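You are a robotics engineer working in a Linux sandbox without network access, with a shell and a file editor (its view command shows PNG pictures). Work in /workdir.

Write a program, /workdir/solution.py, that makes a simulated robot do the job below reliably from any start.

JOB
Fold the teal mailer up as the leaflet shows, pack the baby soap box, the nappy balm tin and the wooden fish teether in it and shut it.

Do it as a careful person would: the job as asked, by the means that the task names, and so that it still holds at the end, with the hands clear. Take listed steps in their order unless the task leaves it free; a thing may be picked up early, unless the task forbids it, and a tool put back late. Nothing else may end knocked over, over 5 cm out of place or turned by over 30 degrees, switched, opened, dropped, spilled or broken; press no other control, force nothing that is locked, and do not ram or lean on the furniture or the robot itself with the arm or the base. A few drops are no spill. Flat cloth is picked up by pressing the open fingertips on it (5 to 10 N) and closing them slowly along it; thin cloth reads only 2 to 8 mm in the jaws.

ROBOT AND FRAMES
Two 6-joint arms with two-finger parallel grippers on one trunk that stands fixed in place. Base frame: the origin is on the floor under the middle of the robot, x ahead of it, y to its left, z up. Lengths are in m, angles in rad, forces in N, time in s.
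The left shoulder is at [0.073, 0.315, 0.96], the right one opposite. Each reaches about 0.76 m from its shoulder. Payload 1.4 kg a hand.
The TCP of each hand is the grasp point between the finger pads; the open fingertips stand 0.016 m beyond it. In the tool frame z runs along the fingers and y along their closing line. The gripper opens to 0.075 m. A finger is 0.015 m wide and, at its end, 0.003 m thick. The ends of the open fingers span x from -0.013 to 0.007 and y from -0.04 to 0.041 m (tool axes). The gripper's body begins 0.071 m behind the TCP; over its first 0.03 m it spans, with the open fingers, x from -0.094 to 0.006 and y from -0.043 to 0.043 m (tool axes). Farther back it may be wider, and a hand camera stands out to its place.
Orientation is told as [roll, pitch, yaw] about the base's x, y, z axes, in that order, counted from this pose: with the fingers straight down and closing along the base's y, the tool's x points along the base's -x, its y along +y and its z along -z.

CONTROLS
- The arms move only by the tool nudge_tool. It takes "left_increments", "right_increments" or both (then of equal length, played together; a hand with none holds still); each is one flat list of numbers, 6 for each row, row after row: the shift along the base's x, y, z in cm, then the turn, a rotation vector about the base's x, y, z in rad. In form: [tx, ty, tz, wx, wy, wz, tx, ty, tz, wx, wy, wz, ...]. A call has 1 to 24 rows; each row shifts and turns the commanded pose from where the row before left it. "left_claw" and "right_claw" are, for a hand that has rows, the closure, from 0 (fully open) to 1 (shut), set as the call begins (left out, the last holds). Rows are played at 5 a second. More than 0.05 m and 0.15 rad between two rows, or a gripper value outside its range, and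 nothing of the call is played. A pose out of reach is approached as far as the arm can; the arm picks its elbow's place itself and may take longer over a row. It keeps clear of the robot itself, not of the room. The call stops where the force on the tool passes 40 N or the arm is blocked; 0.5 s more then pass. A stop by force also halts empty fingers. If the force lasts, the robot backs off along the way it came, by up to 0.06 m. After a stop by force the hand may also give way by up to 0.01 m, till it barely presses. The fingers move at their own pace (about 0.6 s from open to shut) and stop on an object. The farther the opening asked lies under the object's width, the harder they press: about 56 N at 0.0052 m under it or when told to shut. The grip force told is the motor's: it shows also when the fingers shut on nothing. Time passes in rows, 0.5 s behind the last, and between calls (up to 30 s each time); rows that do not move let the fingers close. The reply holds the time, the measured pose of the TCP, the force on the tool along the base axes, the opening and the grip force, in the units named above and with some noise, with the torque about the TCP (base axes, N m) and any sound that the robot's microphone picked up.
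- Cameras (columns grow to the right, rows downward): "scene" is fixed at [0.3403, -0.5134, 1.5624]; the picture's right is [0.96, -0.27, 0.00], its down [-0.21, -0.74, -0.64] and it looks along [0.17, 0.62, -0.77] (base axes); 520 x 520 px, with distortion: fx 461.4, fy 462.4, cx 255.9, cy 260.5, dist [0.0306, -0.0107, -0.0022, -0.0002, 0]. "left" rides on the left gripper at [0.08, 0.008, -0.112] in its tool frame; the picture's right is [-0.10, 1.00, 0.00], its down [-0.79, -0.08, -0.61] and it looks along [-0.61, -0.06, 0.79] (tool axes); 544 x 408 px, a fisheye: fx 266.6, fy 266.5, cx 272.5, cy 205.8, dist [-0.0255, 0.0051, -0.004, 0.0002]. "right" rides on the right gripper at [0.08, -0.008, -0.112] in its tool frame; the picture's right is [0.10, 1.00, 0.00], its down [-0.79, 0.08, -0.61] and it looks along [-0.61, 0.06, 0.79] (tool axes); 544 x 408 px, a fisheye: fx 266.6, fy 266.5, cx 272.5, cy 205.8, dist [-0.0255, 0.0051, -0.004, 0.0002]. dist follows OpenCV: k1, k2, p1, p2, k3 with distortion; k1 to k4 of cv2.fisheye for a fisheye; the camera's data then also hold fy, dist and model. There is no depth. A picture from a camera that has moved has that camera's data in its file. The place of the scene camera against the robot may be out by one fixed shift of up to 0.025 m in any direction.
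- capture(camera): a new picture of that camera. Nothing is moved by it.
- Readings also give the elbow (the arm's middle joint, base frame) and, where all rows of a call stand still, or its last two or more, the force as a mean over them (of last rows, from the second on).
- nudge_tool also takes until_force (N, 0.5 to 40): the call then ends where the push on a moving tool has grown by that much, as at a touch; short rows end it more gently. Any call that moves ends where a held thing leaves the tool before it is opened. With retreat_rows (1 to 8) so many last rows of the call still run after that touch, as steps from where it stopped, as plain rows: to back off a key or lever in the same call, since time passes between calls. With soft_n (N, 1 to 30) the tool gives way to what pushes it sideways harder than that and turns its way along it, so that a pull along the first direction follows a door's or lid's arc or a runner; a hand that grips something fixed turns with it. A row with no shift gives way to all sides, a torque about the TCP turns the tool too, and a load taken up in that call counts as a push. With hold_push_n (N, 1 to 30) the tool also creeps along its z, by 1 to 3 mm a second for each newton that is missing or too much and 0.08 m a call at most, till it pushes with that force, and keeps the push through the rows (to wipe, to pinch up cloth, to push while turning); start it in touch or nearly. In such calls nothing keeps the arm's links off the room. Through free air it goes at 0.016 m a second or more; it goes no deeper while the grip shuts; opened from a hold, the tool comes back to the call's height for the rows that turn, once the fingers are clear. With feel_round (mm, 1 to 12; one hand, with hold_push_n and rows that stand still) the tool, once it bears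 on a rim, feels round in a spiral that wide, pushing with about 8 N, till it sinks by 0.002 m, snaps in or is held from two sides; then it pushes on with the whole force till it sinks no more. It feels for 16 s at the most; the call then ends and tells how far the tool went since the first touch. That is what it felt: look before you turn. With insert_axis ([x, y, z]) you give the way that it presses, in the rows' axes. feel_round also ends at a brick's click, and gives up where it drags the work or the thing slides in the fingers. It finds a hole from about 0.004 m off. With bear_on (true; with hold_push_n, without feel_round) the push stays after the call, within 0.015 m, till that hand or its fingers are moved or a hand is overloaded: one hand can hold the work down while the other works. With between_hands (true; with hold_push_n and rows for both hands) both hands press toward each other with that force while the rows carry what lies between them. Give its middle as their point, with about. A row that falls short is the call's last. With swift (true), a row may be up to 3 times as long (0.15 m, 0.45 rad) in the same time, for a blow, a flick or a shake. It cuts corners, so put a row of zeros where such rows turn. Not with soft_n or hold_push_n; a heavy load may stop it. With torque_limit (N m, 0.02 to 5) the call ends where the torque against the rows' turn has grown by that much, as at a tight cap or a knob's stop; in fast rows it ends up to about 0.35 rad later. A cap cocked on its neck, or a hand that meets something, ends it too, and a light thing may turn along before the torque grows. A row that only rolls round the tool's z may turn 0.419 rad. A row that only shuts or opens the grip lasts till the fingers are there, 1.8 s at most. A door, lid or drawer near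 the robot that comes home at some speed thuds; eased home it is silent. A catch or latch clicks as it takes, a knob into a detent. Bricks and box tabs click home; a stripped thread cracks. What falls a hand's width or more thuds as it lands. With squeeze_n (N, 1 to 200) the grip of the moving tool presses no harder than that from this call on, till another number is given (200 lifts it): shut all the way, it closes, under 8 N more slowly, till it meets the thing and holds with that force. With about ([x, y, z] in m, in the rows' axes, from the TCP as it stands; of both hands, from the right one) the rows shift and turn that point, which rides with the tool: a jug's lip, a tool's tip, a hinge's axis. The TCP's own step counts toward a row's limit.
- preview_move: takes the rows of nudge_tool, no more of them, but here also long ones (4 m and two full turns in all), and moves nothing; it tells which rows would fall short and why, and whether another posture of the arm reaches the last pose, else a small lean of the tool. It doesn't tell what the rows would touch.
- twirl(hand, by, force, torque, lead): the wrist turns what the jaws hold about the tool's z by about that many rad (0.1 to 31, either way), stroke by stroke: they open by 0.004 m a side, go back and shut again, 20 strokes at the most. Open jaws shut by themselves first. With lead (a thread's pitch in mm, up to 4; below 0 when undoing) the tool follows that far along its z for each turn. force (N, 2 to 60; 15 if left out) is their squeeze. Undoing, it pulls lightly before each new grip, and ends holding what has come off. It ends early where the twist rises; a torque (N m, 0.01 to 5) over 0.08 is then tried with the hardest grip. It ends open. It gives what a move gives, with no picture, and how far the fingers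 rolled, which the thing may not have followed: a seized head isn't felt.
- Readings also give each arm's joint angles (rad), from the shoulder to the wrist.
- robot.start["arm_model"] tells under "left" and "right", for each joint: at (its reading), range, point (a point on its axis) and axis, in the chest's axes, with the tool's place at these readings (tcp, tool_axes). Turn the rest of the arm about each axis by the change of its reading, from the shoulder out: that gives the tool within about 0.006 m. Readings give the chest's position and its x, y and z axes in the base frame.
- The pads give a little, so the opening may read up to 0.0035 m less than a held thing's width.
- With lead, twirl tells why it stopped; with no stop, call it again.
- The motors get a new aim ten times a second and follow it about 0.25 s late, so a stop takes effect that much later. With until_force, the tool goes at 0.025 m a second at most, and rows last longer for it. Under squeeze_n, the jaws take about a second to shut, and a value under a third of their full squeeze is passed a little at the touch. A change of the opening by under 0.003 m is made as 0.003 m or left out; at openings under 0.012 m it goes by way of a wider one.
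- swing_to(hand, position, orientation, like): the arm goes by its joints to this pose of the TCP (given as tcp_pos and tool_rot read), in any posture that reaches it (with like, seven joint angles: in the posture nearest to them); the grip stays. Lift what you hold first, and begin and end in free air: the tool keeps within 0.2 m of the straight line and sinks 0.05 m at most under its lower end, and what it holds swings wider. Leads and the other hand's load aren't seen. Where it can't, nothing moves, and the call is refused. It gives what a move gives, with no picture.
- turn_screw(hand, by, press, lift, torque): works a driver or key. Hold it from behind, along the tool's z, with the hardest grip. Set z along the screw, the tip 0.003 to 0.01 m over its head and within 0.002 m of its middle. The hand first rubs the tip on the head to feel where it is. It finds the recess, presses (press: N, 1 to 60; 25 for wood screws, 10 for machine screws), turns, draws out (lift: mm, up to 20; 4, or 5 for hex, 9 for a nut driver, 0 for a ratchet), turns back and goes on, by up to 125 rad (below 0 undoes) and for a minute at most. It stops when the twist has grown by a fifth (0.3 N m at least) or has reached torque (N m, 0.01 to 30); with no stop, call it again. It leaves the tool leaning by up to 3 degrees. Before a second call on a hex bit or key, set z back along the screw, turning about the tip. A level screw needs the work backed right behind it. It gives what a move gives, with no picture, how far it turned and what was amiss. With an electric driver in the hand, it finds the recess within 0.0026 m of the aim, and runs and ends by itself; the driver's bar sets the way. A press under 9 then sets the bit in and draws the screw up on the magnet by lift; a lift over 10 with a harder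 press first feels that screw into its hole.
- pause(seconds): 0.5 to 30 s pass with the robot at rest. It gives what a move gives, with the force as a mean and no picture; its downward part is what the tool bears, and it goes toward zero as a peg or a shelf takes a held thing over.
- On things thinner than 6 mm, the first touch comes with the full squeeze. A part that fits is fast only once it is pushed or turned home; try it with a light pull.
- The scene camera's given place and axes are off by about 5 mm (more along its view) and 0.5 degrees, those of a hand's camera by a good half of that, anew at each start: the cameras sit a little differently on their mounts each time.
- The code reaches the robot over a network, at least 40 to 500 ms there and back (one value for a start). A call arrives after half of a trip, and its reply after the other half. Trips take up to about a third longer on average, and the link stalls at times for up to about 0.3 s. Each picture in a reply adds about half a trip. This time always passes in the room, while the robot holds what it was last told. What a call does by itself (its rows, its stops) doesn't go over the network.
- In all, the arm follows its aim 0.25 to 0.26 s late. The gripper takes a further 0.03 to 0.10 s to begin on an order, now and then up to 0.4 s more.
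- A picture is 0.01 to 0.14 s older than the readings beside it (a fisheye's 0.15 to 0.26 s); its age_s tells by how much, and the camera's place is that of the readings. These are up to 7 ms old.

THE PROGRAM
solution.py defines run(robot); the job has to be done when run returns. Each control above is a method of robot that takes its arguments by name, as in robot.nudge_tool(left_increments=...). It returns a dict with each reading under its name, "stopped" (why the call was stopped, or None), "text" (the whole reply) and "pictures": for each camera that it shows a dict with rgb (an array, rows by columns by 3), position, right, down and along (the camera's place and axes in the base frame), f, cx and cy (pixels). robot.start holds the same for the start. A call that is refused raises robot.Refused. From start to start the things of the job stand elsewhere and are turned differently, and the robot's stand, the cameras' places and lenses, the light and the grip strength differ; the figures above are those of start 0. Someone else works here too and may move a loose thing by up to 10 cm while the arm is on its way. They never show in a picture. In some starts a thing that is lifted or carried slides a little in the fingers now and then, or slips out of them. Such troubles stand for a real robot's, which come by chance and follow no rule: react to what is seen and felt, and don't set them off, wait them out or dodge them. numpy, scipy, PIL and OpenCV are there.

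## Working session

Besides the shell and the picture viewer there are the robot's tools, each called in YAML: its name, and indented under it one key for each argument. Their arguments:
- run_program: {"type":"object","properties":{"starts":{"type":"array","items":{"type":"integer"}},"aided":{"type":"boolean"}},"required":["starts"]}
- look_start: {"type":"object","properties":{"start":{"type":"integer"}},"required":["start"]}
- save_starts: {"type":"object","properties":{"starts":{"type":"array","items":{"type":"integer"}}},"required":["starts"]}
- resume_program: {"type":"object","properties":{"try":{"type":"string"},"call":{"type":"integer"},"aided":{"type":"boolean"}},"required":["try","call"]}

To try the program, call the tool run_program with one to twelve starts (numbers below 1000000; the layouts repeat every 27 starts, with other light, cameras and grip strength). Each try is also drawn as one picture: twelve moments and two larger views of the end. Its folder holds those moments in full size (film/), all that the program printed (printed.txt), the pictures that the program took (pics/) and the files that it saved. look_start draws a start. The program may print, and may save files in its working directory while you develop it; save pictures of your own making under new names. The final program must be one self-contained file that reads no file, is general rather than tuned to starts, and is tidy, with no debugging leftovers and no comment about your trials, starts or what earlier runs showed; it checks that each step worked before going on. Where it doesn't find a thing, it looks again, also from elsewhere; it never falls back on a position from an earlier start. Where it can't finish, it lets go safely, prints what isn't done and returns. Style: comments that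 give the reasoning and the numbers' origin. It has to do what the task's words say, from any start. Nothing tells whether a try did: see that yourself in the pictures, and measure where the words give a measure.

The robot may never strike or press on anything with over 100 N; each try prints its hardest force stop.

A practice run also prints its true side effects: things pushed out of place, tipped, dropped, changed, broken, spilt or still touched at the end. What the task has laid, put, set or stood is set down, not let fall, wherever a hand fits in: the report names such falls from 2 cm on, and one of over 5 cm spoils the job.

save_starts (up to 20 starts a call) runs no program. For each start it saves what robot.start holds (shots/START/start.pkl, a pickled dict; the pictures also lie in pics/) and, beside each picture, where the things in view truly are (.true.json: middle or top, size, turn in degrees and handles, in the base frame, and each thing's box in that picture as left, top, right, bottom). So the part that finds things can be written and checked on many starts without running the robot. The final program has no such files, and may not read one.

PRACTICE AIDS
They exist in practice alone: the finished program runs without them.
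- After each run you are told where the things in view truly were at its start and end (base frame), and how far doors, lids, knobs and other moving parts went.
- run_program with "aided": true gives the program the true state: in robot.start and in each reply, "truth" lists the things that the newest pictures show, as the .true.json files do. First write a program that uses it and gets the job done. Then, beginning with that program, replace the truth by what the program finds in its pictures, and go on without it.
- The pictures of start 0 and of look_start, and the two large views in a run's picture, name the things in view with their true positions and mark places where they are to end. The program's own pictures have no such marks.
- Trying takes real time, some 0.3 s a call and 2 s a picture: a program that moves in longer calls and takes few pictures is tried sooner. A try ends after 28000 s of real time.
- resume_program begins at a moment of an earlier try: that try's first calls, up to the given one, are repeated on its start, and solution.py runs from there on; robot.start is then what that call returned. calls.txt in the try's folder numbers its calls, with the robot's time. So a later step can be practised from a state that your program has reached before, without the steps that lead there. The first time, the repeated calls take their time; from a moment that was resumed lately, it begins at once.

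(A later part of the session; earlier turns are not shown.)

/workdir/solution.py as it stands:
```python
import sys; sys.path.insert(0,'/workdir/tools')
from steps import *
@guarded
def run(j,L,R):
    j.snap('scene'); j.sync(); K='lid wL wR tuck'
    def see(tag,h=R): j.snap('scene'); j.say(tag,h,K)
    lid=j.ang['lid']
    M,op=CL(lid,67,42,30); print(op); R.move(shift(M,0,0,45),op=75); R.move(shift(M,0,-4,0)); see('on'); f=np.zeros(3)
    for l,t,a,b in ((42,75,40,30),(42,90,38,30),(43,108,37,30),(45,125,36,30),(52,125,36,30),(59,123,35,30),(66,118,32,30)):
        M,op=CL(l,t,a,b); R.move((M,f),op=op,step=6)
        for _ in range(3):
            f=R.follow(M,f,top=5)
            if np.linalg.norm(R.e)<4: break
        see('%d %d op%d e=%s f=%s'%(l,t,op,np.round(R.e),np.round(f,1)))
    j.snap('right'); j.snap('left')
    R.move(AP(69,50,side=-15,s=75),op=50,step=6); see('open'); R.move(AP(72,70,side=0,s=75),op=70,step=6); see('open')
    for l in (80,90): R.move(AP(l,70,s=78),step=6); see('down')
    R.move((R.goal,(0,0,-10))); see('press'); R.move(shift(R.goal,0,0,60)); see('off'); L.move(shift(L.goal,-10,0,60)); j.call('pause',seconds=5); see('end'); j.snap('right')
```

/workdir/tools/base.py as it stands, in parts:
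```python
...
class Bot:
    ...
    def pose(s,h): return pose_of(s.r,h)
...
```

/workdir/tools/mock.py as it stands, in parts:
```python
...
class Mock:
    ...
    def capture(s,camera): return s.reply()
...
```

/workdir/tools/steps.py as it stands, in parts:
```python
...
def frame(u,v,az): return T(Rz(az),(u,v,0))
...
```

View /workdir/v/a.png

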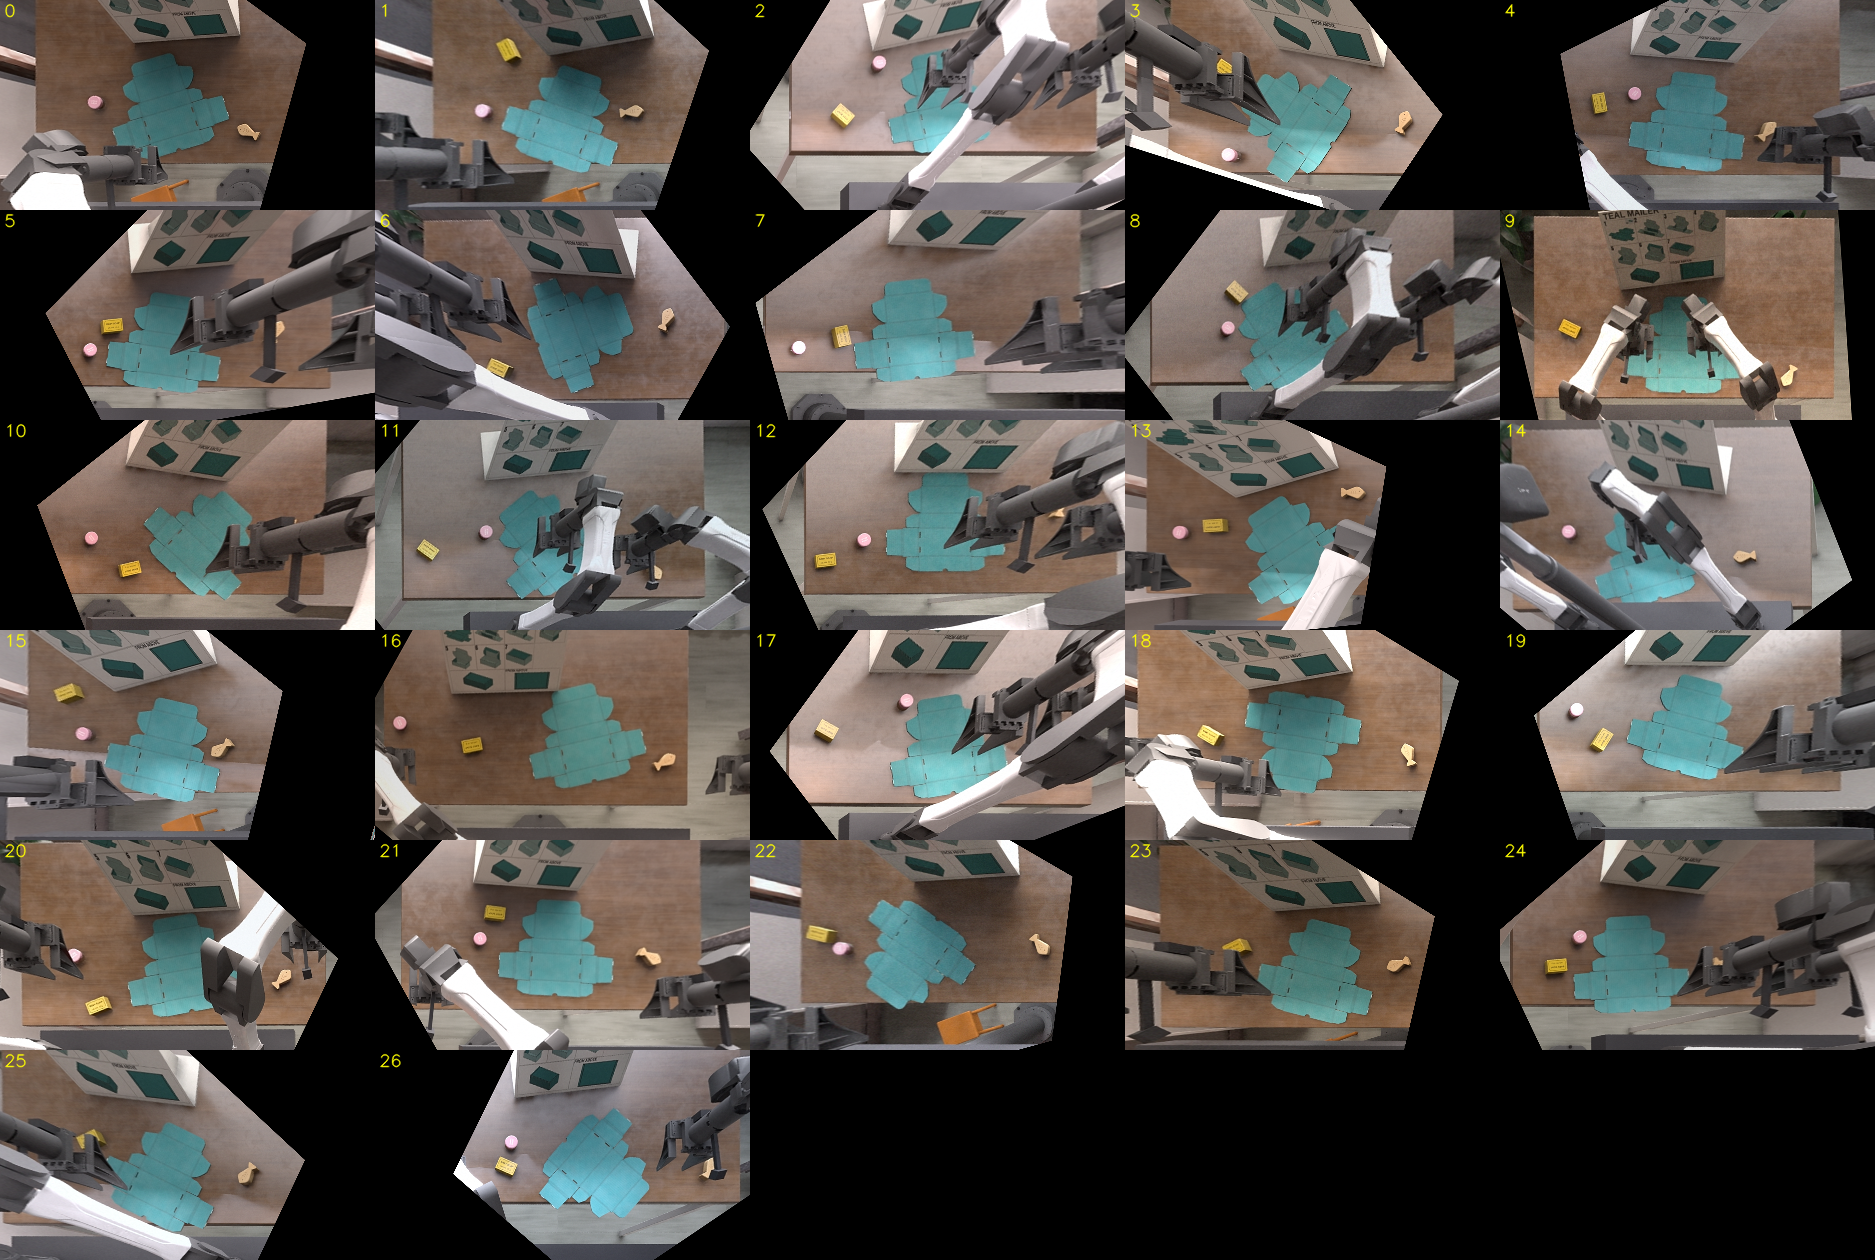

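```bash
mkdir -p /workdir/src && cd /workdir/src && cat > p0_head.py <<'E'
"""Fold the teal mailer, pack the soap box, the balm tin and the fish teether, and shut it.

Lengths are in mm, angles in degrees (joints in rad) and forces in N. The mailer's frame has its
origin on the table under the middle of the floor panel, u to the right, v towards the lid, z up.
Every move is written for the right hand; the left hand plays its mirror image.

The arms read several degrees off and give way by some mm a newton. So they are first calibrated on
the flat blank, the mailer is measured again before each fold, and a push is commanded as a place
plus the force wanted there.
"""
import re

import cv2
import numpy as np
from scipy.optimize import least_squares
from scipy.spatial.transform import Rotation

TABLE = 740.0  # usual table height; what is left over goes into the arms' calibration


class Failed(Exception):
    """A step did not have the effect that it should."""


# ---------------------------------------------------------------------------------- geometry

def spin(axis, rad):
    x, y, z = axis
    c, s = np.cos(rad), np.sin(rad)
    k = 1 - c
    return np.array([[c + x * x * k, x * y * k - z * s, x * z * k + y * s],
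                     [y * x * k + z * s, c + y * y * k, y * z * k - x * s],
                     [z * x * k - y * s, z * y * k + x * s, c + z * z * k]])


def rx(a):
    return spin((1, 0, 0), np.radians(a))


def ry(a):
    return spin((0, 1, 0), np.radians(a))


def rz(a):
    return spin((0, 0, 1), np.radians(a))


def from_vector(w):
    return Rotation.from_rotvec(np.array(w, float)).as_matrix()


def turn_between(A, B):
    """Rotation vector that takes the pose A to the pose B."""
    return Rotation.from_matrix(B[:3, :3] @ A[:3, :3].T).as_rotvec()


def at(p=(0, 0, 0), R=np.eye(3)):
    M = np.eye(4)
    M[:3, :3], M[:3, 3] = R, p
    return M


def about(p, R):
    """The turn R about the point p."""
    return at(p - R @ np.array(p, float), R)


def inverse(M):
    return at(-M[:3, :3].T @ M[:3, 3], M[:3, :3].T)


def apply(M, points):
    return np.asarray(points, float) @ M[:3, :3].T + M[:3, 3]


def shift(M, *d):
    return at(M[:3, 3] + d, M[:3, :3])


def backed(M, d):
    """The hand's pose M drawn back along its fingers."""
    return M @ at((0, 0, -d))


def blend(A, B, t):
    return at(A[:3, 3] + t * (B - A)[:3, 3], from_vector(t * turn_between(A, B)) @ A[:3, :3])


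def on_table(x, y, yaw):
    return at((x, y, TABLE), rz(yaw))


def yaw_of(M):
    return np.degrees(np.arctan2(M[1, 0], M[0, 0]))


def wrap(a):
    return (a + 180) % 360 - 180


def norm(v):
    return float(np.linalg.norm(v))


def attitude(camera, back=0, side=0):
    """Fingers down and the hand's camera towards the azimuth `camera` (-90 is the robot's side).

    `back` leans the hand's body towards its camera, `side` a quarter turn to the left of that.
    """
    return rz(camera) @ rx(-side) @ ry(back) @ np.diag([1.0, -1.0, -1.0])


E
cat > p1_mailer.py <<'E'
# -------------------------------------------------------------------------------- the mailer

HALF = 1.4  # half the card's thickness; the creases lie in its middle


def cutting_plan():
    """Panels as name: (parent, point on the crease, its axis, outline, the outline's cut edges).

    The sizes are those of the flat blank, measured in rectified pictures. A positive angle folds
    a panel the way that the leaflet shows.
    """
    def both(half):
        return half + [(-u, v) for u, v in half[::-1]]

    plan = {
        'floor': (None, (0, 0), (1, 0), both([(103.3, -54), (103.3, 54)]), []),
        'front': ('floor', (0, -54), (-1, 0), both([(11.5, -112.6), (99.8, -112.6), (99.8, -54)]),
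                  [0, 1, 3, 4]),
        'back': ('floor', (0, 54), (1, 0), both([(99.8, 54), (99.8, 111.9)]), []),
        'lid': ('back', (0, 111.9), (1, 0), both([(92.3, 111.9), (92.3, 216.6)]), []),
        'tuck': ('lid', (0, 216.6), (1, 0),
                 both([(88.5, 216.6), (86.5, 254), (82, 264), (72, 269.7)]), range(7)),
    }
    plan['front'] = plan['front'][:4] + ([0, 4],)
    ear = [(99.8, 57), (146, 57), (150.3, 61), (150.3, 94.3), (126.3, 109.1), (99.8, 110.6)]
    wing = [(92.3, 113.5), (100, 115), (110, 120), (122, 131), (133, 145.3), (141, 159),
            (141, 194), (92.3, 210.2)]
    for s, side in ((1, ' right'), (-1, ' left')):
        for name, parent, outline, cuts in (
                ('front ear', 'front', [(u, -v) for u, v in ear], range(5)),
                ('back ear', 'back', ear, range(5)),
                ('outer', 'floor', [(103.3, -56.1), (161.4, -56.1), (161.4, 56.1), (103.3, 56.1)],
                 [0, 2]),
                ('top', 'outer' + side, [(161.4, -52), (168.1, -52), (168.1, 52), (161.4, 52)], []),
                ('inner', 'top' + side,
                 [(168.1, -52.1), (224.9, -49.1), (224.9, 49.1), (168.1, 52.1)], range(3)),
                ('wing', 'lid', wing, range(7))):
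            plan[name + side] = (parent, (s * outline[0][0], 0), (0, -s),
                                 [(s * u, v) for u, v in outline], cuts)
    return {name: (parent, np.r_[point, 0.0], np.r_[axis, 0.0], np.array(outline, float), cuts)
            for name, (parent, point, axis, outline, cuts) in plan.items()}


PANELS = cutting_plan()
NAMES = list(PANELS)
MIDDLE = (0, 45, 0)  # the flat blank's centre of area
OUTLINE = np.vstack([np.c_[p[3], np.zeros(len(p[3]))] for p in PANELS.values()])


def panel_frames(angles):
    """For each panel, the transform from the flat blank's coordinates to the mailer's frame."""
    frames = {'floor': at((0, 0, HALF))}
    for name in NAMES[1:]:
        parent, point, axis = PANELS[name][:3]
        frames[name] = frames[parent] @ about(point, spin(axis, np.radians(angles.get(name, 0))))
    return frames


def carried_by(hinge):
    """Which panels move when this crease is folded."""
    moved = {hinge}
    for name in NAMES:
        if PANELS[name][0] in moved:
            moved.add(name)
    return np.array([name in moved for name in NAMES])


def edge_samples():
    """A point every 5 mm round each panel: its panel, place, outward normal, and if it is cut."""
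    rows = []
    for k, (_, _, _, outline, cuts) in enumerate(PANELS.values()):
        for i, (a, b) in enumerate(zip(outline, np.roll(outline, -1, 0))):
            out = np.array([b[1] - a[1], a[0] - b[0]]) / norm(b - a)
            out *= np.sign(out @ (a - outline.mean(0)))
            n = max(1, int(norm(b - a) / 5))
            rows += [(k, np.r_[a + (b - a) * (j + 0.5) / n, 0], np.r_[out, 0], i in cuts)
                     for j in range(n)]
    return [np.array(column) for column in zip(*rows)]


EDGE_PANEL, EDGE_POINT, EDGE_OUT, EDGE_CUT = edge_samples()


def crosses(frames, eye, points, skip=None):
    """For each point, how far along the sight line from `eye` the first panel is (1 = the point)."""
    first = np.full(len(points), np.inf)
    for k, M in enumerate(frames):
        back = inverse(M)
        o = apply(back, eye)
        d = apply(back, points) - o
        t = -o[2] / np.where(np.abs(d[:, 2]) < 1e-9, 1e-9, d[:, 2])
        outline = PANELS[NAMES[k]][3]
        side = np.roll(outline, -1, 0) - outline
        rel = (o[:2] + t[:, None] * d[:, :2])[:, None] - outline
        area = side[:, 0] * rel[..., 1] - side[:, 1] * rel[..., 0]
        hit = (t > 0) & ((area >= 0).all(1) | (area <= 0).all(1))
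        if skip is not None:
            hit &= skip != k
        first = np.where(hit, np.minimum(first, t), first)
    return first


E
sed -i "s/                  \[0, 1, 3, 4\]),/                  [0, 4]),/; /plan\['front'\] = plan/d" p1_mailer.py
cat > p2_arm.py <<'E'
# ---------------------------------------------------------------------------------- the arms

JOINTS = [0, 1, 3, 4, 5, 6]  # the third of the seven readings belongs to no real joint
TIP = at((2, 0, 16.5))       # the fingertips' middle in the tool frame
# Newton metres for a radian between a joint's aim and its motor, and radians that a newton metre
# bends behind the motor: found by pushing on the table.
STIFFNESS = np.array([300, 400, 350, 16, 15, 11.0])
FLEX = np.array([0.001, 0.0011, 0.0011, 0.005, 0.005, 0.005])


class Arm:
    """Kinematics of one arm, from its joints to the fingertips, and the errors of its readings."""

    def __init__(self, start, name):
        model = start['arm_model'][name]
        chest = at(1000 * np.array(start['chest position']))
        self.zero = np.array(model['at'])[JOINTS]
        self.limits = np.array(model['range'])[JOINTS]
        self.points = apply(chest, 1000 * np.array(model['point'])[JOINTS])
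        self.axes = np.array(model['axis'], float)[JOINTS]
        self.axes /= np.linalg.norm(self.axes, axis=1, keepdims=True)
        tool = Rotation.from_matrix(np.array(model['tool_axes']).T).as_matrix()
        self.tool = chest @ at(1000 * np.array(model['tcp']), tool) @ TIP
        self.errors = USUAL_ERRORS.copy()
        # With all joints at zero the arm stands upright, which shows its link lengths.
        M, p, axes = self.forward(np.zeros(6))
        wrist, forearm = np.r_[p[5, 0], p[4, 1:]], p[3] - p[2]
        self.sense = np.sign(axes[0, 2])
        self.shoulder = np.array([p[1, 0] - p[0, 0], p[1, 2]])
        self.links = p[2, 2] - p[1, 2], np.hypot(forearm[0], forearm[2]), wrist[2] - p[3, 2]
        self.crank = np.arctan2(forearm[0], forearm[2])
        self.wrist = apply(inverse(M), wrist)

    def forward(self, q):
        """The fingertips' pose, and a point on each joint's axis with its direction."""
        R, p, points, axes = np.eye(3), np.zeros(3), [], []
        for point, axis, angle in zip(self.points, self.axes, q - self.zero):
            points.append(R @ point + p)
            axes.append(R @ axis)
            R = R @ spin(axis, angle)
            p = points[-1] - R @ point
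        return at(p, R) @ self.tool, np.array(points), np.array(axes)

    def solve(self, M):
        """Joints for the pose M, and the margin to the nearest limit (below 0: out of reach)."""
        upper, fore, last = self.links
        wrist = apply(M, self.wrist)
        out = wrist[:2] - self.points[0, :2]
        azimuth = np.arctan2(out[1], out[0])
        R = spin((0, 0, 1), -azimuth) @ M[:3, :3]
        z = R[:, 2]
        pitch = np.arctan2(z[0], z[2]) % (2 * np.pi)
        aim = np.array([norm(out) - last * np.sin(pitch), wrist[2] - last * np.cos(pitch)])
        aim -= self.shoulder
        bend = np.arccos(np.clip((aim @ aim - upper ** 2 - fore ** 2) / (2 * upper * fore), -1, 1))
        lift = np.arctan2(*aim) - np.arctan2(fore * np.sin(bend), upper + fore * np.cos(bend))
        elbow = bend - self.crank
        x = np.array([np.cos(pitch), 0, -np.sin(pitch)])
        roll = np.arctan2(np.cross(x, R[:, 0]) @ z, x @ R[:, 0])
        q = np.array([self.sense * azimuth, lift, elbow, pitch - lift - elbow,
                      np.arccos(np.clip(self.sense * z[1], -1, 1)), self.sense * roll])
        slack = np.minimum(q - self.limits[:, 0], self.limits[:, 1] - q).min()
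        return q, min(slack, (upper + fore - norm(aim)) / 125)

    def levers(self, q):
        """Metres that the fingertips move for a radian of each joint."""
        M, points, axes = self.forward(q)
        return np.cross(axes, M[:3, 3] - points) / 1000

    def weights(self, q):
        """Gravity's torque on each joint; rough masses will do, as the calibration scales it."""
        M, p, axes = self.forward(q)
        centres = np.array([(p[1] + p[2]) / 2, (p[2] + p[3]) / 2, p[4], p[5],
                            apply(M, (-46, 0, -100))])
        loads = np.outer([1.4, 1.0, 0.45, 0.4, 0.6], [0, 0, -0.0098])
        return np.array([axes[i] @ np.cross(centres - p[i], loads)[max(i - 1, 0):].sum(0)
                         for i in range(6)])

    def terms(self, q):
        """What a joint's error grows with: nothing (its zero), its load, and its own angle."""
        return np.array([np.ones(6), self.weights(q), q - MID_POSTURE * [self.sense, 1, 1, 1, 1, 1]])

    def misreading(self, q):
        return (self.errors[6:].reshape(3, 6) * self.terms(q)).sum(0)


MID_POSTURE = np.array([0, 0.6, 1.5, 0.6, 1.57, 0])
USUAL_ERRORS = np.zeros(24)
ERROR_SPREAD = np.r_[[3] * 3, [0.006] * 3, [0.05] * 6, [0.02] * 12]


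E
cat > p3_view.py <<'E'
# ------------------------------------------------------------------------------------ seeing

def block(xs, ys, zs):
    return np.array([(x, y, z) for x in xs for y in ys for z in zs], float)


def hand_parts(opening):
    """Convex parts of a hand in the fingertips' frame, after the sizes given for the gripper."""
    profile = [(3, 0), (-4, 0), (-44, -44), (-96, -70), (3, -40), (3, -80), (-96, -80)]
    parts = [np.array([(x, s * (opening / 2 + t), z) for x, z in profile for t in (0, 2 - 0.31 * z)])
             for s in (1, -1)]
    parts.append(block((-96, 8), np.linspace(-52, 52, 7), (-76, -98, -120)))
    parts.append(block((-78, -14), (-32, 0, 32), (-110, -160, -210)))
    return parts


class View:
    """One picture with the camera's pose, its tealness, and where the robot is in the way."""

    def __init__(self, picture, pose):
        self.lens, self.pose, self.rgb = picture, pose, picture['rgb']
        soft = cv2.GaussianBlur(self.rgb.astype(np.float32), (0, 0), 0.7)
        # Green and blue over red, against the brightness: card reads about 0.5, in shadow too,
        # and wood, the things and the robot read 0 or less.
        self.teal = (soft[..., 1:].mean(-1) - soft[..., 0]) / (soft.mean(-1) + 12)
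        self.clear = np.zeros(self.teal.shape, np.uint8)
        self.clear[3:-3, 3:-3] = 1
        if picture['model'] == 'fisheye':  # its picture ends in a circle
            rows, columns = np.indices(self.teal.shape)
            self.clear[np.hypot(columns - picture['cx'], rows - picture['cy']) > 262] = 0

    def project(self, points):
        x, y, z = np.moveaxis(apply(inverse(self.pose), points), -1, 0)
        lens, k = self.lens, self.lens['dist']
        if lens['model'] == 'fisheye':
            r = np.hypot(x, y) + 1e-9
            t = np.minimum(np.arctan2(r, z), 1.5)
            scale = t * np.polyval([k[3], k[2], k[1], k[0], 1], t * t) / r
        else:
            z = np.maximum(z, 1)
            scale = np.polyval([k[1], k[0], 1], np.minimum((x * x + y * y) / (z * z), 1)) / z
        return np.stack([lens['f'] * x * scale + lens['cx'], lens['fy'] * y * scale + lens['cy']], -1)

    def hide(self, part):
        if apply(inverse(self.pose), part)[:, 2].max() > 20:
            hull = cv2.convexHull(np.int32(np.clip(self.project(part), -2000, 2000)))
            cv2.fillConvexPoly(self.clear, hull, 0)
            cv2.polylines(self.clear, [hull], True, 0, 7)

    @staticmethod
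    def sample(image, pixels):
        pixels = np.float32(pixels)
        return cv2.remap(image, pixels[..., 0], pixels[..., 1], cv2.INTER_LINEAR)

    def rectify(self, image, plane, size, step):
        """`image` seen square on to the plane z = 0 of a frame, rows along its y."""
        u, v = np.meshgrid(*[(np.arange(n) - (n - 1) / 2) * step for n in size])
        return self.sample(image, self.project(apply(plane, np.stack([u, v, 0 * u], -1))))


class Fit:
    """The folded mailer laid over one picture by its edges, where teal ends.

    The unknowns are the mailer's place on the table, a small error of the camera's pose, and the
    creases named in `spreads`; each is tied to its first guess by its spread.
    """

    def __init__(self, view, box, angles, spreads, slide, camera=(1.5, 0.35), start=None):
        self.view, self.guess, self.hinges = view, (box, angles), list(spreads)
        self.spread = np.r_[slide, slide, slide / 2.5, [camera[0]] * 3, [camera[1]] * 3,
                            list(spreads.values())]
        self.x = np.zeros(len(self.spread)) if start is None else start * self.spread
        for doubt in (1, 0.8, 0.6, 0.4, 0.25, 0.15, 0.08, 0.04, 0.02):
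            self.improve(doubt)
        self.place()
        self.score = (np.where(self.matched, 1, -0.5).sum()
                      - 2 * np.sum((self.x / self.spread) ** 2))

    def place(self):
        x, (box, angles) = self.x, self.guess
        self.box = shift(box @ at(R=rz(x[2])), x[0], x[1], 0)
        self.angles = {**angles, **{h: angles.get(h, 0) + d for h, d in zip(self.hinges, x[9:])}}
        # Moving the mailer about the camera is the same as moving the camera the other way.
        self.error = shift(about(self.view.pose[:3, 3], from_vector(np.radians(x[6:9]))), *x[3:6])
        return np.array([self.error @ self.box @ M for M in panel_frames(self.angles).values()])

    def edges(self, frames):
        """The edge samples that the camera should see, with their pixels and outward normals."""
        view, eye, M = self.view, self.view.pose[:3, 3], frames[EDGE_PANEL]
        points = np.einsum('nij,nj->ni', M[:, :3, :3], EDGE_POINT) + M[:, :3, 3]
        out, face = np.einsum('nij,nj->ni', M[:, :3, :3], EDGE_OUT), M[:, :3, 2]
        sight = points - eye
        range_ = np.linalg.norm(sight, axis=1)
        sight /= range_[:, None]
        facing = (face * sight).sum(1)
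        across = np.cross(np.cross(face, out), sight)
        across /= np.linalg.norm(across, axis=1, keepdims=True) + 1e-9
        across *= np.sign((across * out).sum(1))[:, None]
        # A cut edge is brown, so teal ends at the near face; a crease is teal all round.
        points += HALF * np.where(EDGE_CUT[:, None], -np.sign(facing)[:, None] * face, across)
        pixel = range_ / view.lens['f']
        seen = crosses(frames, eye, points, EDGE_PANEL) > 1 - 4 / range_
        alone = np.isinf(crosses(frames, eye, points + across * (2 + 3 * pixel)[:, None]))
        brown = EDGE_CUT & (-(out * sight).sum(1) * 2 * HALF > 1.5 * pixel)
        brown &= crosses(frames, eye, points + 3 * out, EDGE_PANEL) > 1 + 4 / range_
        pixels = view.project(points)
        free = view.sample(view.clear, pixels[None])[0] > 0
        use = np.flatnonzero(seen & (alone | brown) & free & (np.abs(facing) > 0.07))
        points, pixels = points[use], pixels[use]
        slope = np.stack([view.project(points + e) - pixels for e in np.eye(3)], -1)
        along = np.einsum('nij,nj->ni', slope, np.cross(face, out)[use])
        normals = along[:, ::-1] * [1, -1] / (np.linalg.norm(along, axis=1, keepdims=True) + 1e-9)
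        gain = np.einsum('ni,nij->nj', normals, slope)
        sign = np.sign((gain * across[use]).sum(1))[:, None]
        return EDGE_PANEL[use], points, pixels, normals * sign, gain * sign

    def improve(self, doubt):
        frames = self.place()
        self.panels, points, pixels, normals, gain = self.edges(frames)
        self.matched, self.sigma = np.zeros(len(points), bool), self.spread
        if len(points) < 5:
            return

        def swing(axis, point):
            return np.radians((gain * np.cross(axis, points - point)).sum(1))

        columns = [gain[:, 0], gain[:, 1], swing((0, 0, 1), self.box[:3, 3]), *gain.T]
        columns += [swing(axis, self.view.pose[:3, 3]) for axis in np.eye(3)]
        for hinge in self.hinges:
            M, (_, point, axis, _, _) = frames[NAMES.index(hinge)], PANELS[hinge]
            columns.append(swing(M[:3, :3] @ axis, apply(M, point)) * carried_by(hinge)[self.panels])
        J = np.array(columns).T

        # Seek each edge along its normal, as far as the doubt that is left could have moved it.
        reach = np.clip(doubt * np.linalg.norm(J * self.spread, axis=1), 1.5, 25)
        steps = np.arange(-int(2 * reach.max()) - 2, int(2 * reach.max()) + 2.1, 0.5)
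        line = pixels[:, None] + steps[:, None] * normals[:, None]
        teal, clear = self.view.sample(self.view.teal, line), self.view.sample(self.view.clear, line)
        teal = np.clip(teal, -0.1, 0.5)
        drop = (teal[:, :-6] - teal[:, 6:]) * (teal[:, :-6] > 0.15) * clear[:, :-6] * clear[:, 6:]
        steps = steps[3:-3]
        best = np.argmax(drop * np.exp(-0.5 * (steps / reach[:, None]) ** 2), 1)
        near = drop * (np.abs(steps - steps[best, None]) <= 2)
        found = near.max(1) > 0.15
        miss = (near ** 2 @ steps) / ((near ** 2).sum(1) + 1e-9)

        # Neighbouring samples err together, so four of them count as one with a pixel's error.
        left, prior = miss, np.diag(self.spread ** -2.0)
        for width in (1, 0.6, 0.4):
            weight = found / (1 + (left / (1 + width * reach)) ** 2) ** 2 / (4 + reach ** 2)
            inform = J.T @ (J * weight[:, None]) + prior
            step = np.linalg.solve(inform, J.T @ (weight * miss) - prior @ self.x)
            left = miss - J @ step
        self.x = self.x + step
        self.matched = found & (np.abs(left) < 1.5)
        self.sigma = np.sqrt(np.diag(np.linalg.inv(inform)))
        self.pixels = pixels

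    def support(self, name):
        """How many edge samples of this panel were found, and how many should have been."""
        mine = self.panels == NAMES.index(name)
        return int(self.matched[mine].sum()), int(mine.sum())


def find_blank(view, near=None):
    """The flat blank's rough pose: its shape is slid and turned over the rectified table."""
    step, half = 6.0, 47  # the blank reaches 250 mm from its middle
    centre = (480, 50) if near is None else apply(near, MIDDLE)[:2]
    size = (2 * half + 1 + 2 * (60 if near is None else 25),) * 2
    plane = at((*centre, TABLE + 2 * HALF))
    teal = view.rectify(view.teal, plane, size, step)
    vote = np.where(teal > 0.15, 1, -1) * (view.rectify(view.clear, plane, size, step) > 0)
    best = (-np.inf,)
    for yaw in np.arange(0, 360, 4) if near is None else yaw_of(near) + np.arange(-36, 37, 3):
        shape = np.zeros((2 * half + 1,) * 2, np.uint8)
        for panel in PANELS.values():
            corners = (panel[3] - MIDDLE[:2]) @ rz(yaw)[:2, :2].T / step + half
            cv2.fillPoly(shape, [np.int32(corners * 16)], 1, shift=4)
        template = 2.0 * shape - cv2.dilate(shape, np.ones((9, 9), np.uint8))
        scores = cv2.matchTemplate(np.float32(vote), np.float32(template), cv2.TM_CCORR)
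        _, score, _, corner = cv2.minMaxLoc(scores)
        if score > best[0]:
            middle = centre + (np.array(corner) + half - (size[0] - 1) / 2) * step
            best = score, on_table(*middle, yaw) @ inverse(at(MIDDLE)), np.abs(template).sum()
    return best[1], best[0] / best[2]


E
cat > p4_hand.py <<'E'
# ------------------------------------------------------------------------------------ moving

FREE = np.zeros(3)
ROW = (30, 0.125)  # mm and rad in one row, safely under the robot's limits


class Hand:
    """One hand. Poses are its fingertips', in the mailer's frame, mirrored for the left hand."""

    def __init__(self, rig, name):
        self.rig, self.name, self.side = rig, name, ' ' + name
        self.arm = Arm(rig.robot.start, name)
        self.flip = np.diag([1.0 if name == 'right' else -1.0, 1, 1, 1])
        self.sag = np.zeros(3)  # how far the arm comes to rest from its command
        self.restart()

    def restart(self):
        """Take the measured pose as the command, as the robot does after a stop."""
        self.command, self.aim, self.push = self.read(), self.place(), FREE

    def read(self):
        reply = self.rig.reply
        R = Rotation.from_euler('xyz', reply[self.name + '_tool_rot']).as_matrix()
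        return at(1000 * np.array(reply[self.name + '_tcp_pos']), R @ np.diag([-1.0, 1, -1]))

    def joints(self):
        return self.arm.solve(self.read() @ TIP)[0]

    def load(self):
        reply = self.rig.reply
        return np.array(reply.get(self.name + '_mean force', reply[self.name + '_wrist_force']))

    def place(self):
        """Where the fingertips truly are, in the base frame."""
        q, load = self.joints(), self.load()
        load = load * np.clip(norm(load) / 3 - 1, 0, 1)  # the first 3 N are joint friction
        return self.arm.forward(q + self.arm.misreading(q) + FLEX * (self.arm.levers(q) @ load))[0]

    def axes(self):
        return (self.rig.box @ self.flip)[:3, :3]

    def to_base(self, M):
        return self.rig.box @ self.flip @ M @ np.diag([1, self.flip[0, 0], 1, 1])

    def to_own(self, M):
        return self.flip @ inverse(self.rig.box) @ M @ np.diag([1, self.flip[0, 0], 1, 1])

    def goal(self):
        return self.to_own(self.aim)

    def tip(self):
        return self.to_own(self.place())[:3, 3]

    def force(self):
        return self.axes().T @ self.load()

    def opening(self):
        return 1000 * self.rig.reply[self.name + '_opening']

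    def margin(self, *poses):
        """The least room that these poses leave to the joints' limits and the robot's trunk."""
        room = []
        for M in map(self.to_base, poses):
            corners = apply(M, [(78, 0, -128), (-46, 0, -206), (-92, 0, -96)])
            trunk = np.maximum(corners[:, 0] - 190, corners[:, 2] - 920).min()
            room += [self.arm.solve(M)[1], trunk / 125]
        return min(room)

    def order(self, M, push):
        """The command that brings the fingertips to M (base frame) while they push with `push`."""
        true, margin = self.arm.solve(M)
        if margin < -0.1:
            raise Failed('a pose is out of the reach of the %s arm' % self.name)
        q = true - self.arm.misreading(true - self.arm.misreading(true))
        q += (1 / STIFFNESS + FLEX) * (self.arm.levers(q) @ push)
        return shift(self.arm.forward(q)[0] @ inverse(TIP), *-self.sag)

    def plan(self, keys, step):
        """Commands through the keys, each a pose or a (pose, force), `step` mm apart."""
        rows = []
        for key in keys:
            M, push = key if isinstance(key, tuple) else (key, FREE)
            M, push, A = self.to_base(M), self.axes() @ push, self.aim
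            n = int(np.ceil(max(1, norm((M - A)[:3, 3]) / step, norm(push - self.push) / 5,
                                norm(turn_between(A, M)) / min(0.12, 0.012 * step))))
            rows += [self.order(blend(A, M, t), self.push + t * (push - self.push))
                     for t in np.arange(1, n + 1) / n]
            self.aim, self.push = M, push
        return rows

    def move(self, *keys, step=10, jaws=None, **options):
        self.rig.play({self: self.plan(keys, step)}, {self: jaws}, **options)

    def travel(self, *keys, jaws=None):
        """A quick move through free air, which also shows how far the arm sags."""
        self.move(*keys, step=35, jaws=jaws)
        self.sag = self.sag + 0.3 * ((self.read() - self.command)[:3, 3] - self.sag)

    def arc(self, M):
        """The way to M by even joint turns, which stays within reach, kept from dipping."""
        a, b = self.arm.solve(self.aim)[0], self.arm.solve(self.to_base(M))[0]
        n, floor = int(np.abs(b - a).max() / 0.3) + 1, min(self.goal()[2, 3], M[2, 3])
        keys = [self.to_own(self.arm.forward(a + (b - a) * i / n)[0]) for i in range(1, n)]
        return [shift(K, 0, 0, max(0, floor - K[2, 3])) for K in keys] + [M]

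    def fly(self, M, jaws=None):
        self.travel(*self.arc(M), jaws=jaws)

    def rise(self, z):
        if self.goal()[2, 3] < z:
            self.move(shift(self.goal(), 0, 0, z - self.goal()[2, 3]), step=20)

    def grip(self, jaws, **options):
        self.rig.play({self: [self.command]}, {self: jaws}, **options)

    def touch(self, M, press):
        """Step down until the fingers bear near M, press there, and return the pose of the touch."""
        self.move(shift(M, 0, 0, 5))
        idle = min(2, self.force()[2])
        for z in np.arange(2, -14, -2.5):
            self.move(shift(M, 0, 0, z))
            if self.force()[2] > max(7, idle + 6):  # clear of the joints' friction
                break
        M = at(self.tip(), M[:3, :3])
        self.aim, self.push = self.to_base(M), -self.load()
        self.move((M, (0, 0, -press)))
        return M

    def follow(self, M, push, most=14):
        """Go to M against a crease; return the push that should make up for the lag, and the lag."""
        self.move((M, push), step=8)
        lag = M[:3, 3] - self.tip()
        levers = self.arm.levers(self.joints()) @ self.axes()
        give = 1000 * levers.T @ (levers * (1 / STIFFNESS + FLEX)[:, None])
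        push = push + 0.8 * np.linalg.solve(give + np.eye(3), lag)
        return push * min(1, most / (norm(push) + 1e-9)), norm(lag)

    def parts(self, own_camera):
        """The arm as convex parts in the base frame, for masking it in pictures."""
        M, parts = self.place(), hand_parts(self.opening())
        if own_camera:
            return [apply(M, part) for part in parts]
        parts.append(block((-20, 98), (-22, 22), (-108, -150)))
        cube, joints = block(*[(-42, 42)] * 3), self.arm.forward(self.joints())[1]
        return ([apply(M, part) for part in parts]
                + [np.vstack([a + cube, b + cube]) for a, b in zip(joints[1:], joints[2:])])


class Rig:
    """The robot's two hands and cameras, and what is known of the mailer."""

    def __init__(self, robot):
        self.robot, self.reply = robot, robot.start
        self.box, self.angles = on_table(400, 0, -90), {}
        self.left, self.right = self.hands = Hand(self, 'left'), Hand(self, 'right')
        self.heard = ''

    def call(self, control, **arguments):
        try:
            self.reply = getattr(self.robot, control)(**arguments)
        except self.robot.Refused as refusal:
            raise Failed('the robot refused a move: %s' % refusal)
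        self.heard += ' '.join(re.findall(r'heard: (.*)', self.reply['text']))

    def play(self, paths, jaws, **options):
        """Send the hands' commands as rows of increments, 24 at a time."""
        paths = {hand: list(path) for hand, path in paths.items()}
        while any(paths.values()):
            arguments, sent = {}, {}
            for hand, path in paths.items():
                sent[hand] = rows = [hand.command]
                while path and len(rows) <= 24:
                    A, B = rows[-1], path[0]
                    size = max(norm((B - A)[:3, 3]) / ROW[0], norm(turn_between(A, B)) / ROW[1])
                    rows.append(path.pop(0) if size <= 1 else blend(A, B, 1 / np.ceil(size)))
            for hand, rows in sent.items():
                rows += rows[-1:] * (max(map(len, sent.values())) - len(rows))
                arguments[hand.name + '_increments'] = [
                    float(x) for A, B in zip(rows, rows[1:])
                    for x in np.r_[(B - A)[:3, 3] / 10, turn_between(A, B)]]
                if jaws.get(hand) is not None:
                    arguments[hand.name + '_claw'] = float(1 - np.clip(jaws[hand], 0, 75) / 75)
            self.call('nudge_tool', **arguments, **options)
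            for hand, rows in sent.items():
                hand.command = rows[-1]
            text = self.reply['text']
            if 'held thing left' in text:
                # Card sliding out of the fingers stops both arms; take up the rest of the rows.
                row = int(re.search(r'stopped in row (\d+)', text).group(1))
                for hand in self.hands:
                    paths[hand] = sent.get(hand, [hand.command] * (row + 1))[row:] + paths.get(hand, [])
                    hand.command = hand.read()
            elif self.reply['stopped'] or 'short' in text:
                for hand in self.hands:
                    hand.restart()
                raise Failed('a move was stopped (%s)' % (self.reply['stopped'] or 'it fell short'))

    def view(self, hand):
        """A picture from this hand at rest, its camera placed by the arm's calibration."""
        self.call('pause', seconds=0.5)  # the picture is up to 0.26 s older than the readings
        picture = self.robot.capture(camera=hand.name)['pictures'][hand.name]
        axes = Rotation.from_matrix(np.c_[picture['right'], picture['down'], picture['along']])
        hand.mount = inverse(hand.read() @ TIP) @ at(1000 * np.array(picture['position']),
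                                                     axes.as_matrix())
        errors = hand.arm.errors
        view = View(picture, hand.place() @ hand.mount @ at(errors[:3], from_vector(errors[3:6])))
        for other in self.hands:
            for part in other.parts(other is hand):
                view.hide(part)
        return view


E
cat > /workdir/build.py <<'E'
import sys,glob,os
d=os.path.dirname(os.path.abspath(__file__))
s=''.join(open(f).read() for f in sorted(glob.glob(d+'/src/p*.py'))).rstrip()+'\n'
open(d+'/tools/core.py','w').write(s)
if len(sys.argv)>1 and sys.argv[1]!='core': s+='\n\n'+open(d+'/src/dev.py').read()+'\n'+open(d+'/src/'+sys.argv[1]+'.py').read()
if sys.argv[1:]!=['core']: open(d+'/solution.py','w').write(s)
compile(s,'solution.py','exec'); print(len(s.split('\n')),'lines')
E
cd /workdir; python3 build.py core; cd tools; cat > t1.py <<'E'
from core import *
import pickle,json,time
np.set_printoptions(suppress=True,precision=3,linewidth=200)
class Rb: pass
for i in range(27):
    st=pickle.load(open('../shots/%d/start.pkl'%i,'rb')); rb=Rb(); rb.start=st; rb.pause=lambda seconds: {**st,'text':''}; rb.capture=lambda camera: st
    g=Rig(rb); out=[]
    if i==0:
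        a=g.right.arm
        for k in range(5):
            q=np.random.uniform(-.7,.7,6)+MID_POSTURE; M=a.forward(q)[0]; print(np.abs(a.forward(a.solve(M)[0])[0]-M).max(),g.right.joints()-np.array(st['right_joint angles'])[JOINTS])
    tr=[t for c in ('scene','left','right') for t in (lambda x: x if isinstance(x,list) else x.get('things',x))(json.load(open('../shots/%d/pics/000_%s.true.json'%(i,c)))) if t['name']=='teal mailer'][0]
    for h in g.hands:
        v=g.view(h); t0=time.time(); B,s=find_blank(v); t1=time.time()
        f=Fit(v,B,{}, {},1e-3,(15,3)); 
        out+=[np.round(B[:2,3]-1000*np.array(tr['centre'][:2])),round(wrap(yaw_of(B)-tr['yaw'])),round(s,2),f.matched.sum(),len(f.matched),'%.2f %.2f |'%(t1-t0,time.time()-t1)]
    print(i,*out)
E
python3 t1.py
```

```text
702 lines
0.04492070774330159 [ 0.001 -0.001  0.002 -0.002 -0.     0.001]
0.026560018380791917 [ 0.001 -0.001  0.002 -0.002 -0.     0.001]
0.047520572878227085 [ 0.001 -0.001  0.002 -0.002 -0.     0.001]
0.050774942789075794 [ 0.001 -0.001  0.002 -0.002 -0.     0.001]
0.06915037750275133 [ 0.001 -0.001  0.002 -0.002 -0.     0.001]
0 [10. 43.] 6 0.55 243 256 0.08 0.13 | [ -3. -20.] 2 0.44 144 151 0.08 0.12 |
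1 [ 15. -17.] 1 0.68 230 237 0.07 0.12 | [10. 10.] -3 0.71 194 207 0.07 0.12 |
2 [ -3. -17.] 2 0.63 232 244 0.07 0.13 | [15. -8.] -2 0.59 200 210 0.07 0.13 |
3 [ 5. -5.] -3 0.77 252 258 0.15 0.12 | [11. 13.] -3 0.68 244 252 0.08 0.14 |
4 [33. 77.] -127 0.46 46 212 0.11 0.13 | [-19.   8.] 1 0.7 266 271 0.09 0.13 |
5 [-16.  -3.] -3 0.76 274 283 0.08 0.13 | [-11. -12.] 1 0.7 264 272 0.07 0.15 |
6 [-12.   7.] 0 0.64 214 220 0.11 0.13 | [ -9. -28.] -4 0.66 238 242 0.08 0.13 |
7 [21.  3.] 0 0.74 250 258 0.08 0.13 | [3. 6.] -4 0.65 196 207 0.08 0.14 |
8 [-12. -13.] 1 0.78 265 270 0.08 0.13 | [ -6. -43.] 1 0.52 236 245 0.08 0.14 |
9 [ 12. -15.] 3 0.8 269 275 0.07 0.13 | [12. 22.] -5 0.8 271 282 0.07 0.14 |
10 [4. 1.] 0 0.74 241 249 0.08 0.12 | [18. 21.] -4 0.72 231 246 0.07 0.14 |
11 [-21.   9.] -1 0.67 269 273 0.08 0.13 | [-9.  3.] -1 0.53 184 193 0.07 0.12 |
12 [-1.  6.] 2 0.65 241 248 0.08 0.13 | [-1. 12.] 2 0.62 185 193 0.07 0.12 |
13 [14. 14.] 4 0.68 253 258 0.09 0.13 | [28.  8.] -4 0.61 182 189 0.07 0.12 |
14 [25. 63.] 2 0.56 176 183 0.08 0.13 | [0. 0.] -2 0.7 241 252 0.08 0.13 |
15 [-70.  -6.] 0 0.67 267 286 0.08 0.13 | [21.  9.] -4 0.56 175 186 0.07 0.12 |
16 [-57.  49.] -3 0.45 184 216 0.07 0.12 | [ -2. -47.] 5 0.55 196 213 0.07 0.12 |
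17 [-5. -2.] 1 0.66 233 239 0.07 0.12 | [ 7. 10.] 1 0.67 209 218 0.07 0.12 |
18 [-27.   6.] -5 0.64 270 274 0.07 0.12 | [16. 24.] 3 0.47 125 126 0.07 0.12 |
19 [-14.  14.] -3 0.59 241 248 0.07 0.12 | [10.  8.] -3 0.55 174 181 0.07 0.13 |
20 [-4.  2.] 0 0.72 265 273 0.07 0.12 | [2. 2.] 0 0.6 193 202 0.07 0.12 |
21 [ 4. 28.] 1 0.66 232 259 0.07 0.12 | [16.  1.] -3 0.51 148 154 0.07 0.13 |
22 [-11.  16.] 1 0.62 225 232 0.06 0.13 | [11.  1.] -3 0.58 201 204 0.07 0.11 |
23 [-1.  1.] 0 0.73 259 266 0.06 0.12 | [11. -5.] 0 0.8 224 237 0.07 0.12 |
24 [-8.  2.] -1 0.73 221 235 0.07 0.12 | [ 4. -6.] -5 0.6 231 247 0.07 0.13 |
25 [4. 9.] 0 0.73 238 244 0.06 0.11 | [-8. 21.] 0 0.71 218 229 0.07 0.14 |
26 [-6. 26.] 1 0.7 251 267 0.07 0.13 | [12.  8.] 1 0.74 247 256 0.07 0.13 |
```

```bash
cd /workdir/src; wc -l p*.py; cat > dev.py <<'E'
# ---- development only
import pickle, os, sys, traceback, time
np.set_printoptions(suppress=True, precision=2, linewidth=200)
TRUE={'front wall':'front','back wall':'back','lid':'lid','tuck flap':'tuck'}
for _s in ('right','left'):
    for _k,_v in (('front ear','front ear'),('back ear','back ear'),('outer wall','outer'),('wall top','top'),('inner wall','inner'),('lid wing','wing')): TRUE[_s+' '+_k]=_v+' '+_s
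def short(n): return ''.join(w[0] for w in n.split()) if ' ' in n else n[:5]
class Spy:
    def __init__(s,robot):
        s.robot=robot; s.start=robot.start; s.Refused=robot.Refused; s.n=0; s.log=[]; s.ang={}; s.seen={}; s.box=None; s.tilt=0; s.items={}; s.last=robot.start; s.note(robot.start)
    def note(s,r):
        ang={}; piv={}; B=None
        for t in r.get('truth') or []:
            n=t['name'][12:]
            if t['name']=='teal mailer': B=on_table(*(1000*np.array(t['centre'][:2])),t['yaw']); s.tilt=t['tilt']
            elif n in TRUE and t['name'].startswith('teal'): ang[TRUE[n]]=t['now']; piv[TRUE[n]]=1000*np.array(t['pivot'])
            elif 'yaw' in t and 'centre' in t: s.items[t['name'].split()[1]]=np.r_[1000*np.array(t['centre']),t['yaw'],t['tilt']]
        if B is not None and s.tilt<2:
            ks=[k for k in ('front','back','outer left','outer right') if k in piv]
            if len(ks)>2:
                A=np.array([[0,0]]+[PANELS[k][1][:2] for k in ks]); C=np.array([B[:2,3]]+[piv[k][:2] for k in ks]); y=np.degrees(np.angle((((C-C.mean(0))@[1,1j])*((A-A.mean(0))@[1,1j]).conj()).sum()))
                B=on_table(*(C.mean(0)-rz(y)[:2,:2]@A.mean(0)),y)
        if B is not None: s.box=B
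        s.ang.update(ang); s.seen=ang
    def __getattr__(s,f):
        def call(**a):
            r=getattr(s.robot,f)(**a); s.n+=1; s.note(r)
            if f=='capture': s.log.append(dict(n=s.n,cam=a['camera'],pic=r['pictures'][a['camera']],r={k:v for k,v in s.last.items() if k not in('pictures','truth')},box=s.box,tilt=s.tilt,ang=dict(s.ang),seen=dict(s.seen),items=dict(s.items),tag=''))
            elif f!='preview_move':
                s.last=r; extra=[l for l in r['text'].split('\n') if not l.startswith(('time_s','left_','right_','chest','left joints','right joints','stops so far'))]
                if extra: print('   !',s.n,' | '.join(extra)[:200])
            return r
        return call
_view=Rig.view
def _logged(s,hand):
    v=_view(s,hand); s.robot.log[-1].update(pose=v.pose,clear=np.packbits(v.clear),q=hand.joints(),mount=hand.mount,errors=hand.arm.errors.copy(),place=hand.place(),guess=(s.box,dict(s.angles)),tag=[f.name for f in traceback.extract_stack() if f.name not in('_logged','view','look','measure','_measure')][-1]); return v
Rig.view=_logged
def dump(spy):
    for l in spy.log:
        if not isinstance(l['pic']['rgb'],bytes): l['pic']=dict(l['pic'],rgb=cv2.imencode('.png',l['pic']['rgb'])[1].tobytes())
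    pickle.dump(dict(start={k:v for k,v in spy.start.items() if k not in('pictures',)},log=spy.log),open('log.pkl','wb'))
E
cat > x_cal.py <<'E'
POSES=[((60,0,130),(-90,0,0)),((150,-10,60),(-90,10,45)),((110,40,80),(-90,40,20)),((60,-50,70),(0,30,-55)),((90,60,120),(0,50,0)),((30,60,170),(0,25,-10)),((120,130,60),(-90,17,12)),((20,-30,60),(0,15,45)),((-20,0,80),(-90,28,0)),
 ((220,0,60),(-90,10,45)),((150,60,70),(-90,0,60)),((40,140,70),(-90,30,80)),((40,20,130),(0,25,-40)),((100,100,70),(-20,35,0)),((170,-40,110),(-45,0,0)),((60,40,90),(-135,20,0))]
def run(robot):
    spy=Spy(robot); g=Rig(spy); L,R=g.hands; A=attitude(-90)
    try:
        for h in g.hands:
            h.fly(at((360,-60,230),A),jaws=0); g.view(h)
        for h in g.hands:
            h.fly(at((130,-60,230),A)); v=g.view(h); B,s=find_blank(v); c=apply(B,MIDDLE)
            g.box=on_table(np.clip(c[0]-45,370,420),np.clip(c[1],-60,80),-90)
            for p,a in POSES:
                M=at(p,attitude(*a))
                if h.margin(M)<0: print('skip',p,a); continue
                h.fly(M); g.view(h)
            g.box=on_table(400,0,-90); h.rise(120)
            for k in (('soap','balm') if h is L else ('fish',)):
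                it=spy.items[k]; p=h.to_own(at(it[:3]))[:3,3]
                for z,back in ((130,10),(70,28)):
                    az=max(range(0,360,15),key=lambda b:min(.4,h.margin(at((*p[:2],z),attitude(b,back))))-abs(wrap(b+90))/1000); M=at((*p[:2],z),attitude(az,back))
                    if h.margin(M)>0: h.fly(M,jaws=75); g.view(h)
            h.rise(150); h.fly(at((360,-60,230),A),jaws=0)
    except Failed: traceback.print_exc()
    spy.capture(camera='scene'); dump(spy); print(spy.n)
E
cd ..; python3 build.py x_cal
```

```text
  112 p0_head.py
  101 p1_mailer.py
   91 p2_arm.py
  187 p3_view.py
  212 p4_hand.py
  703 total
769 lines
```

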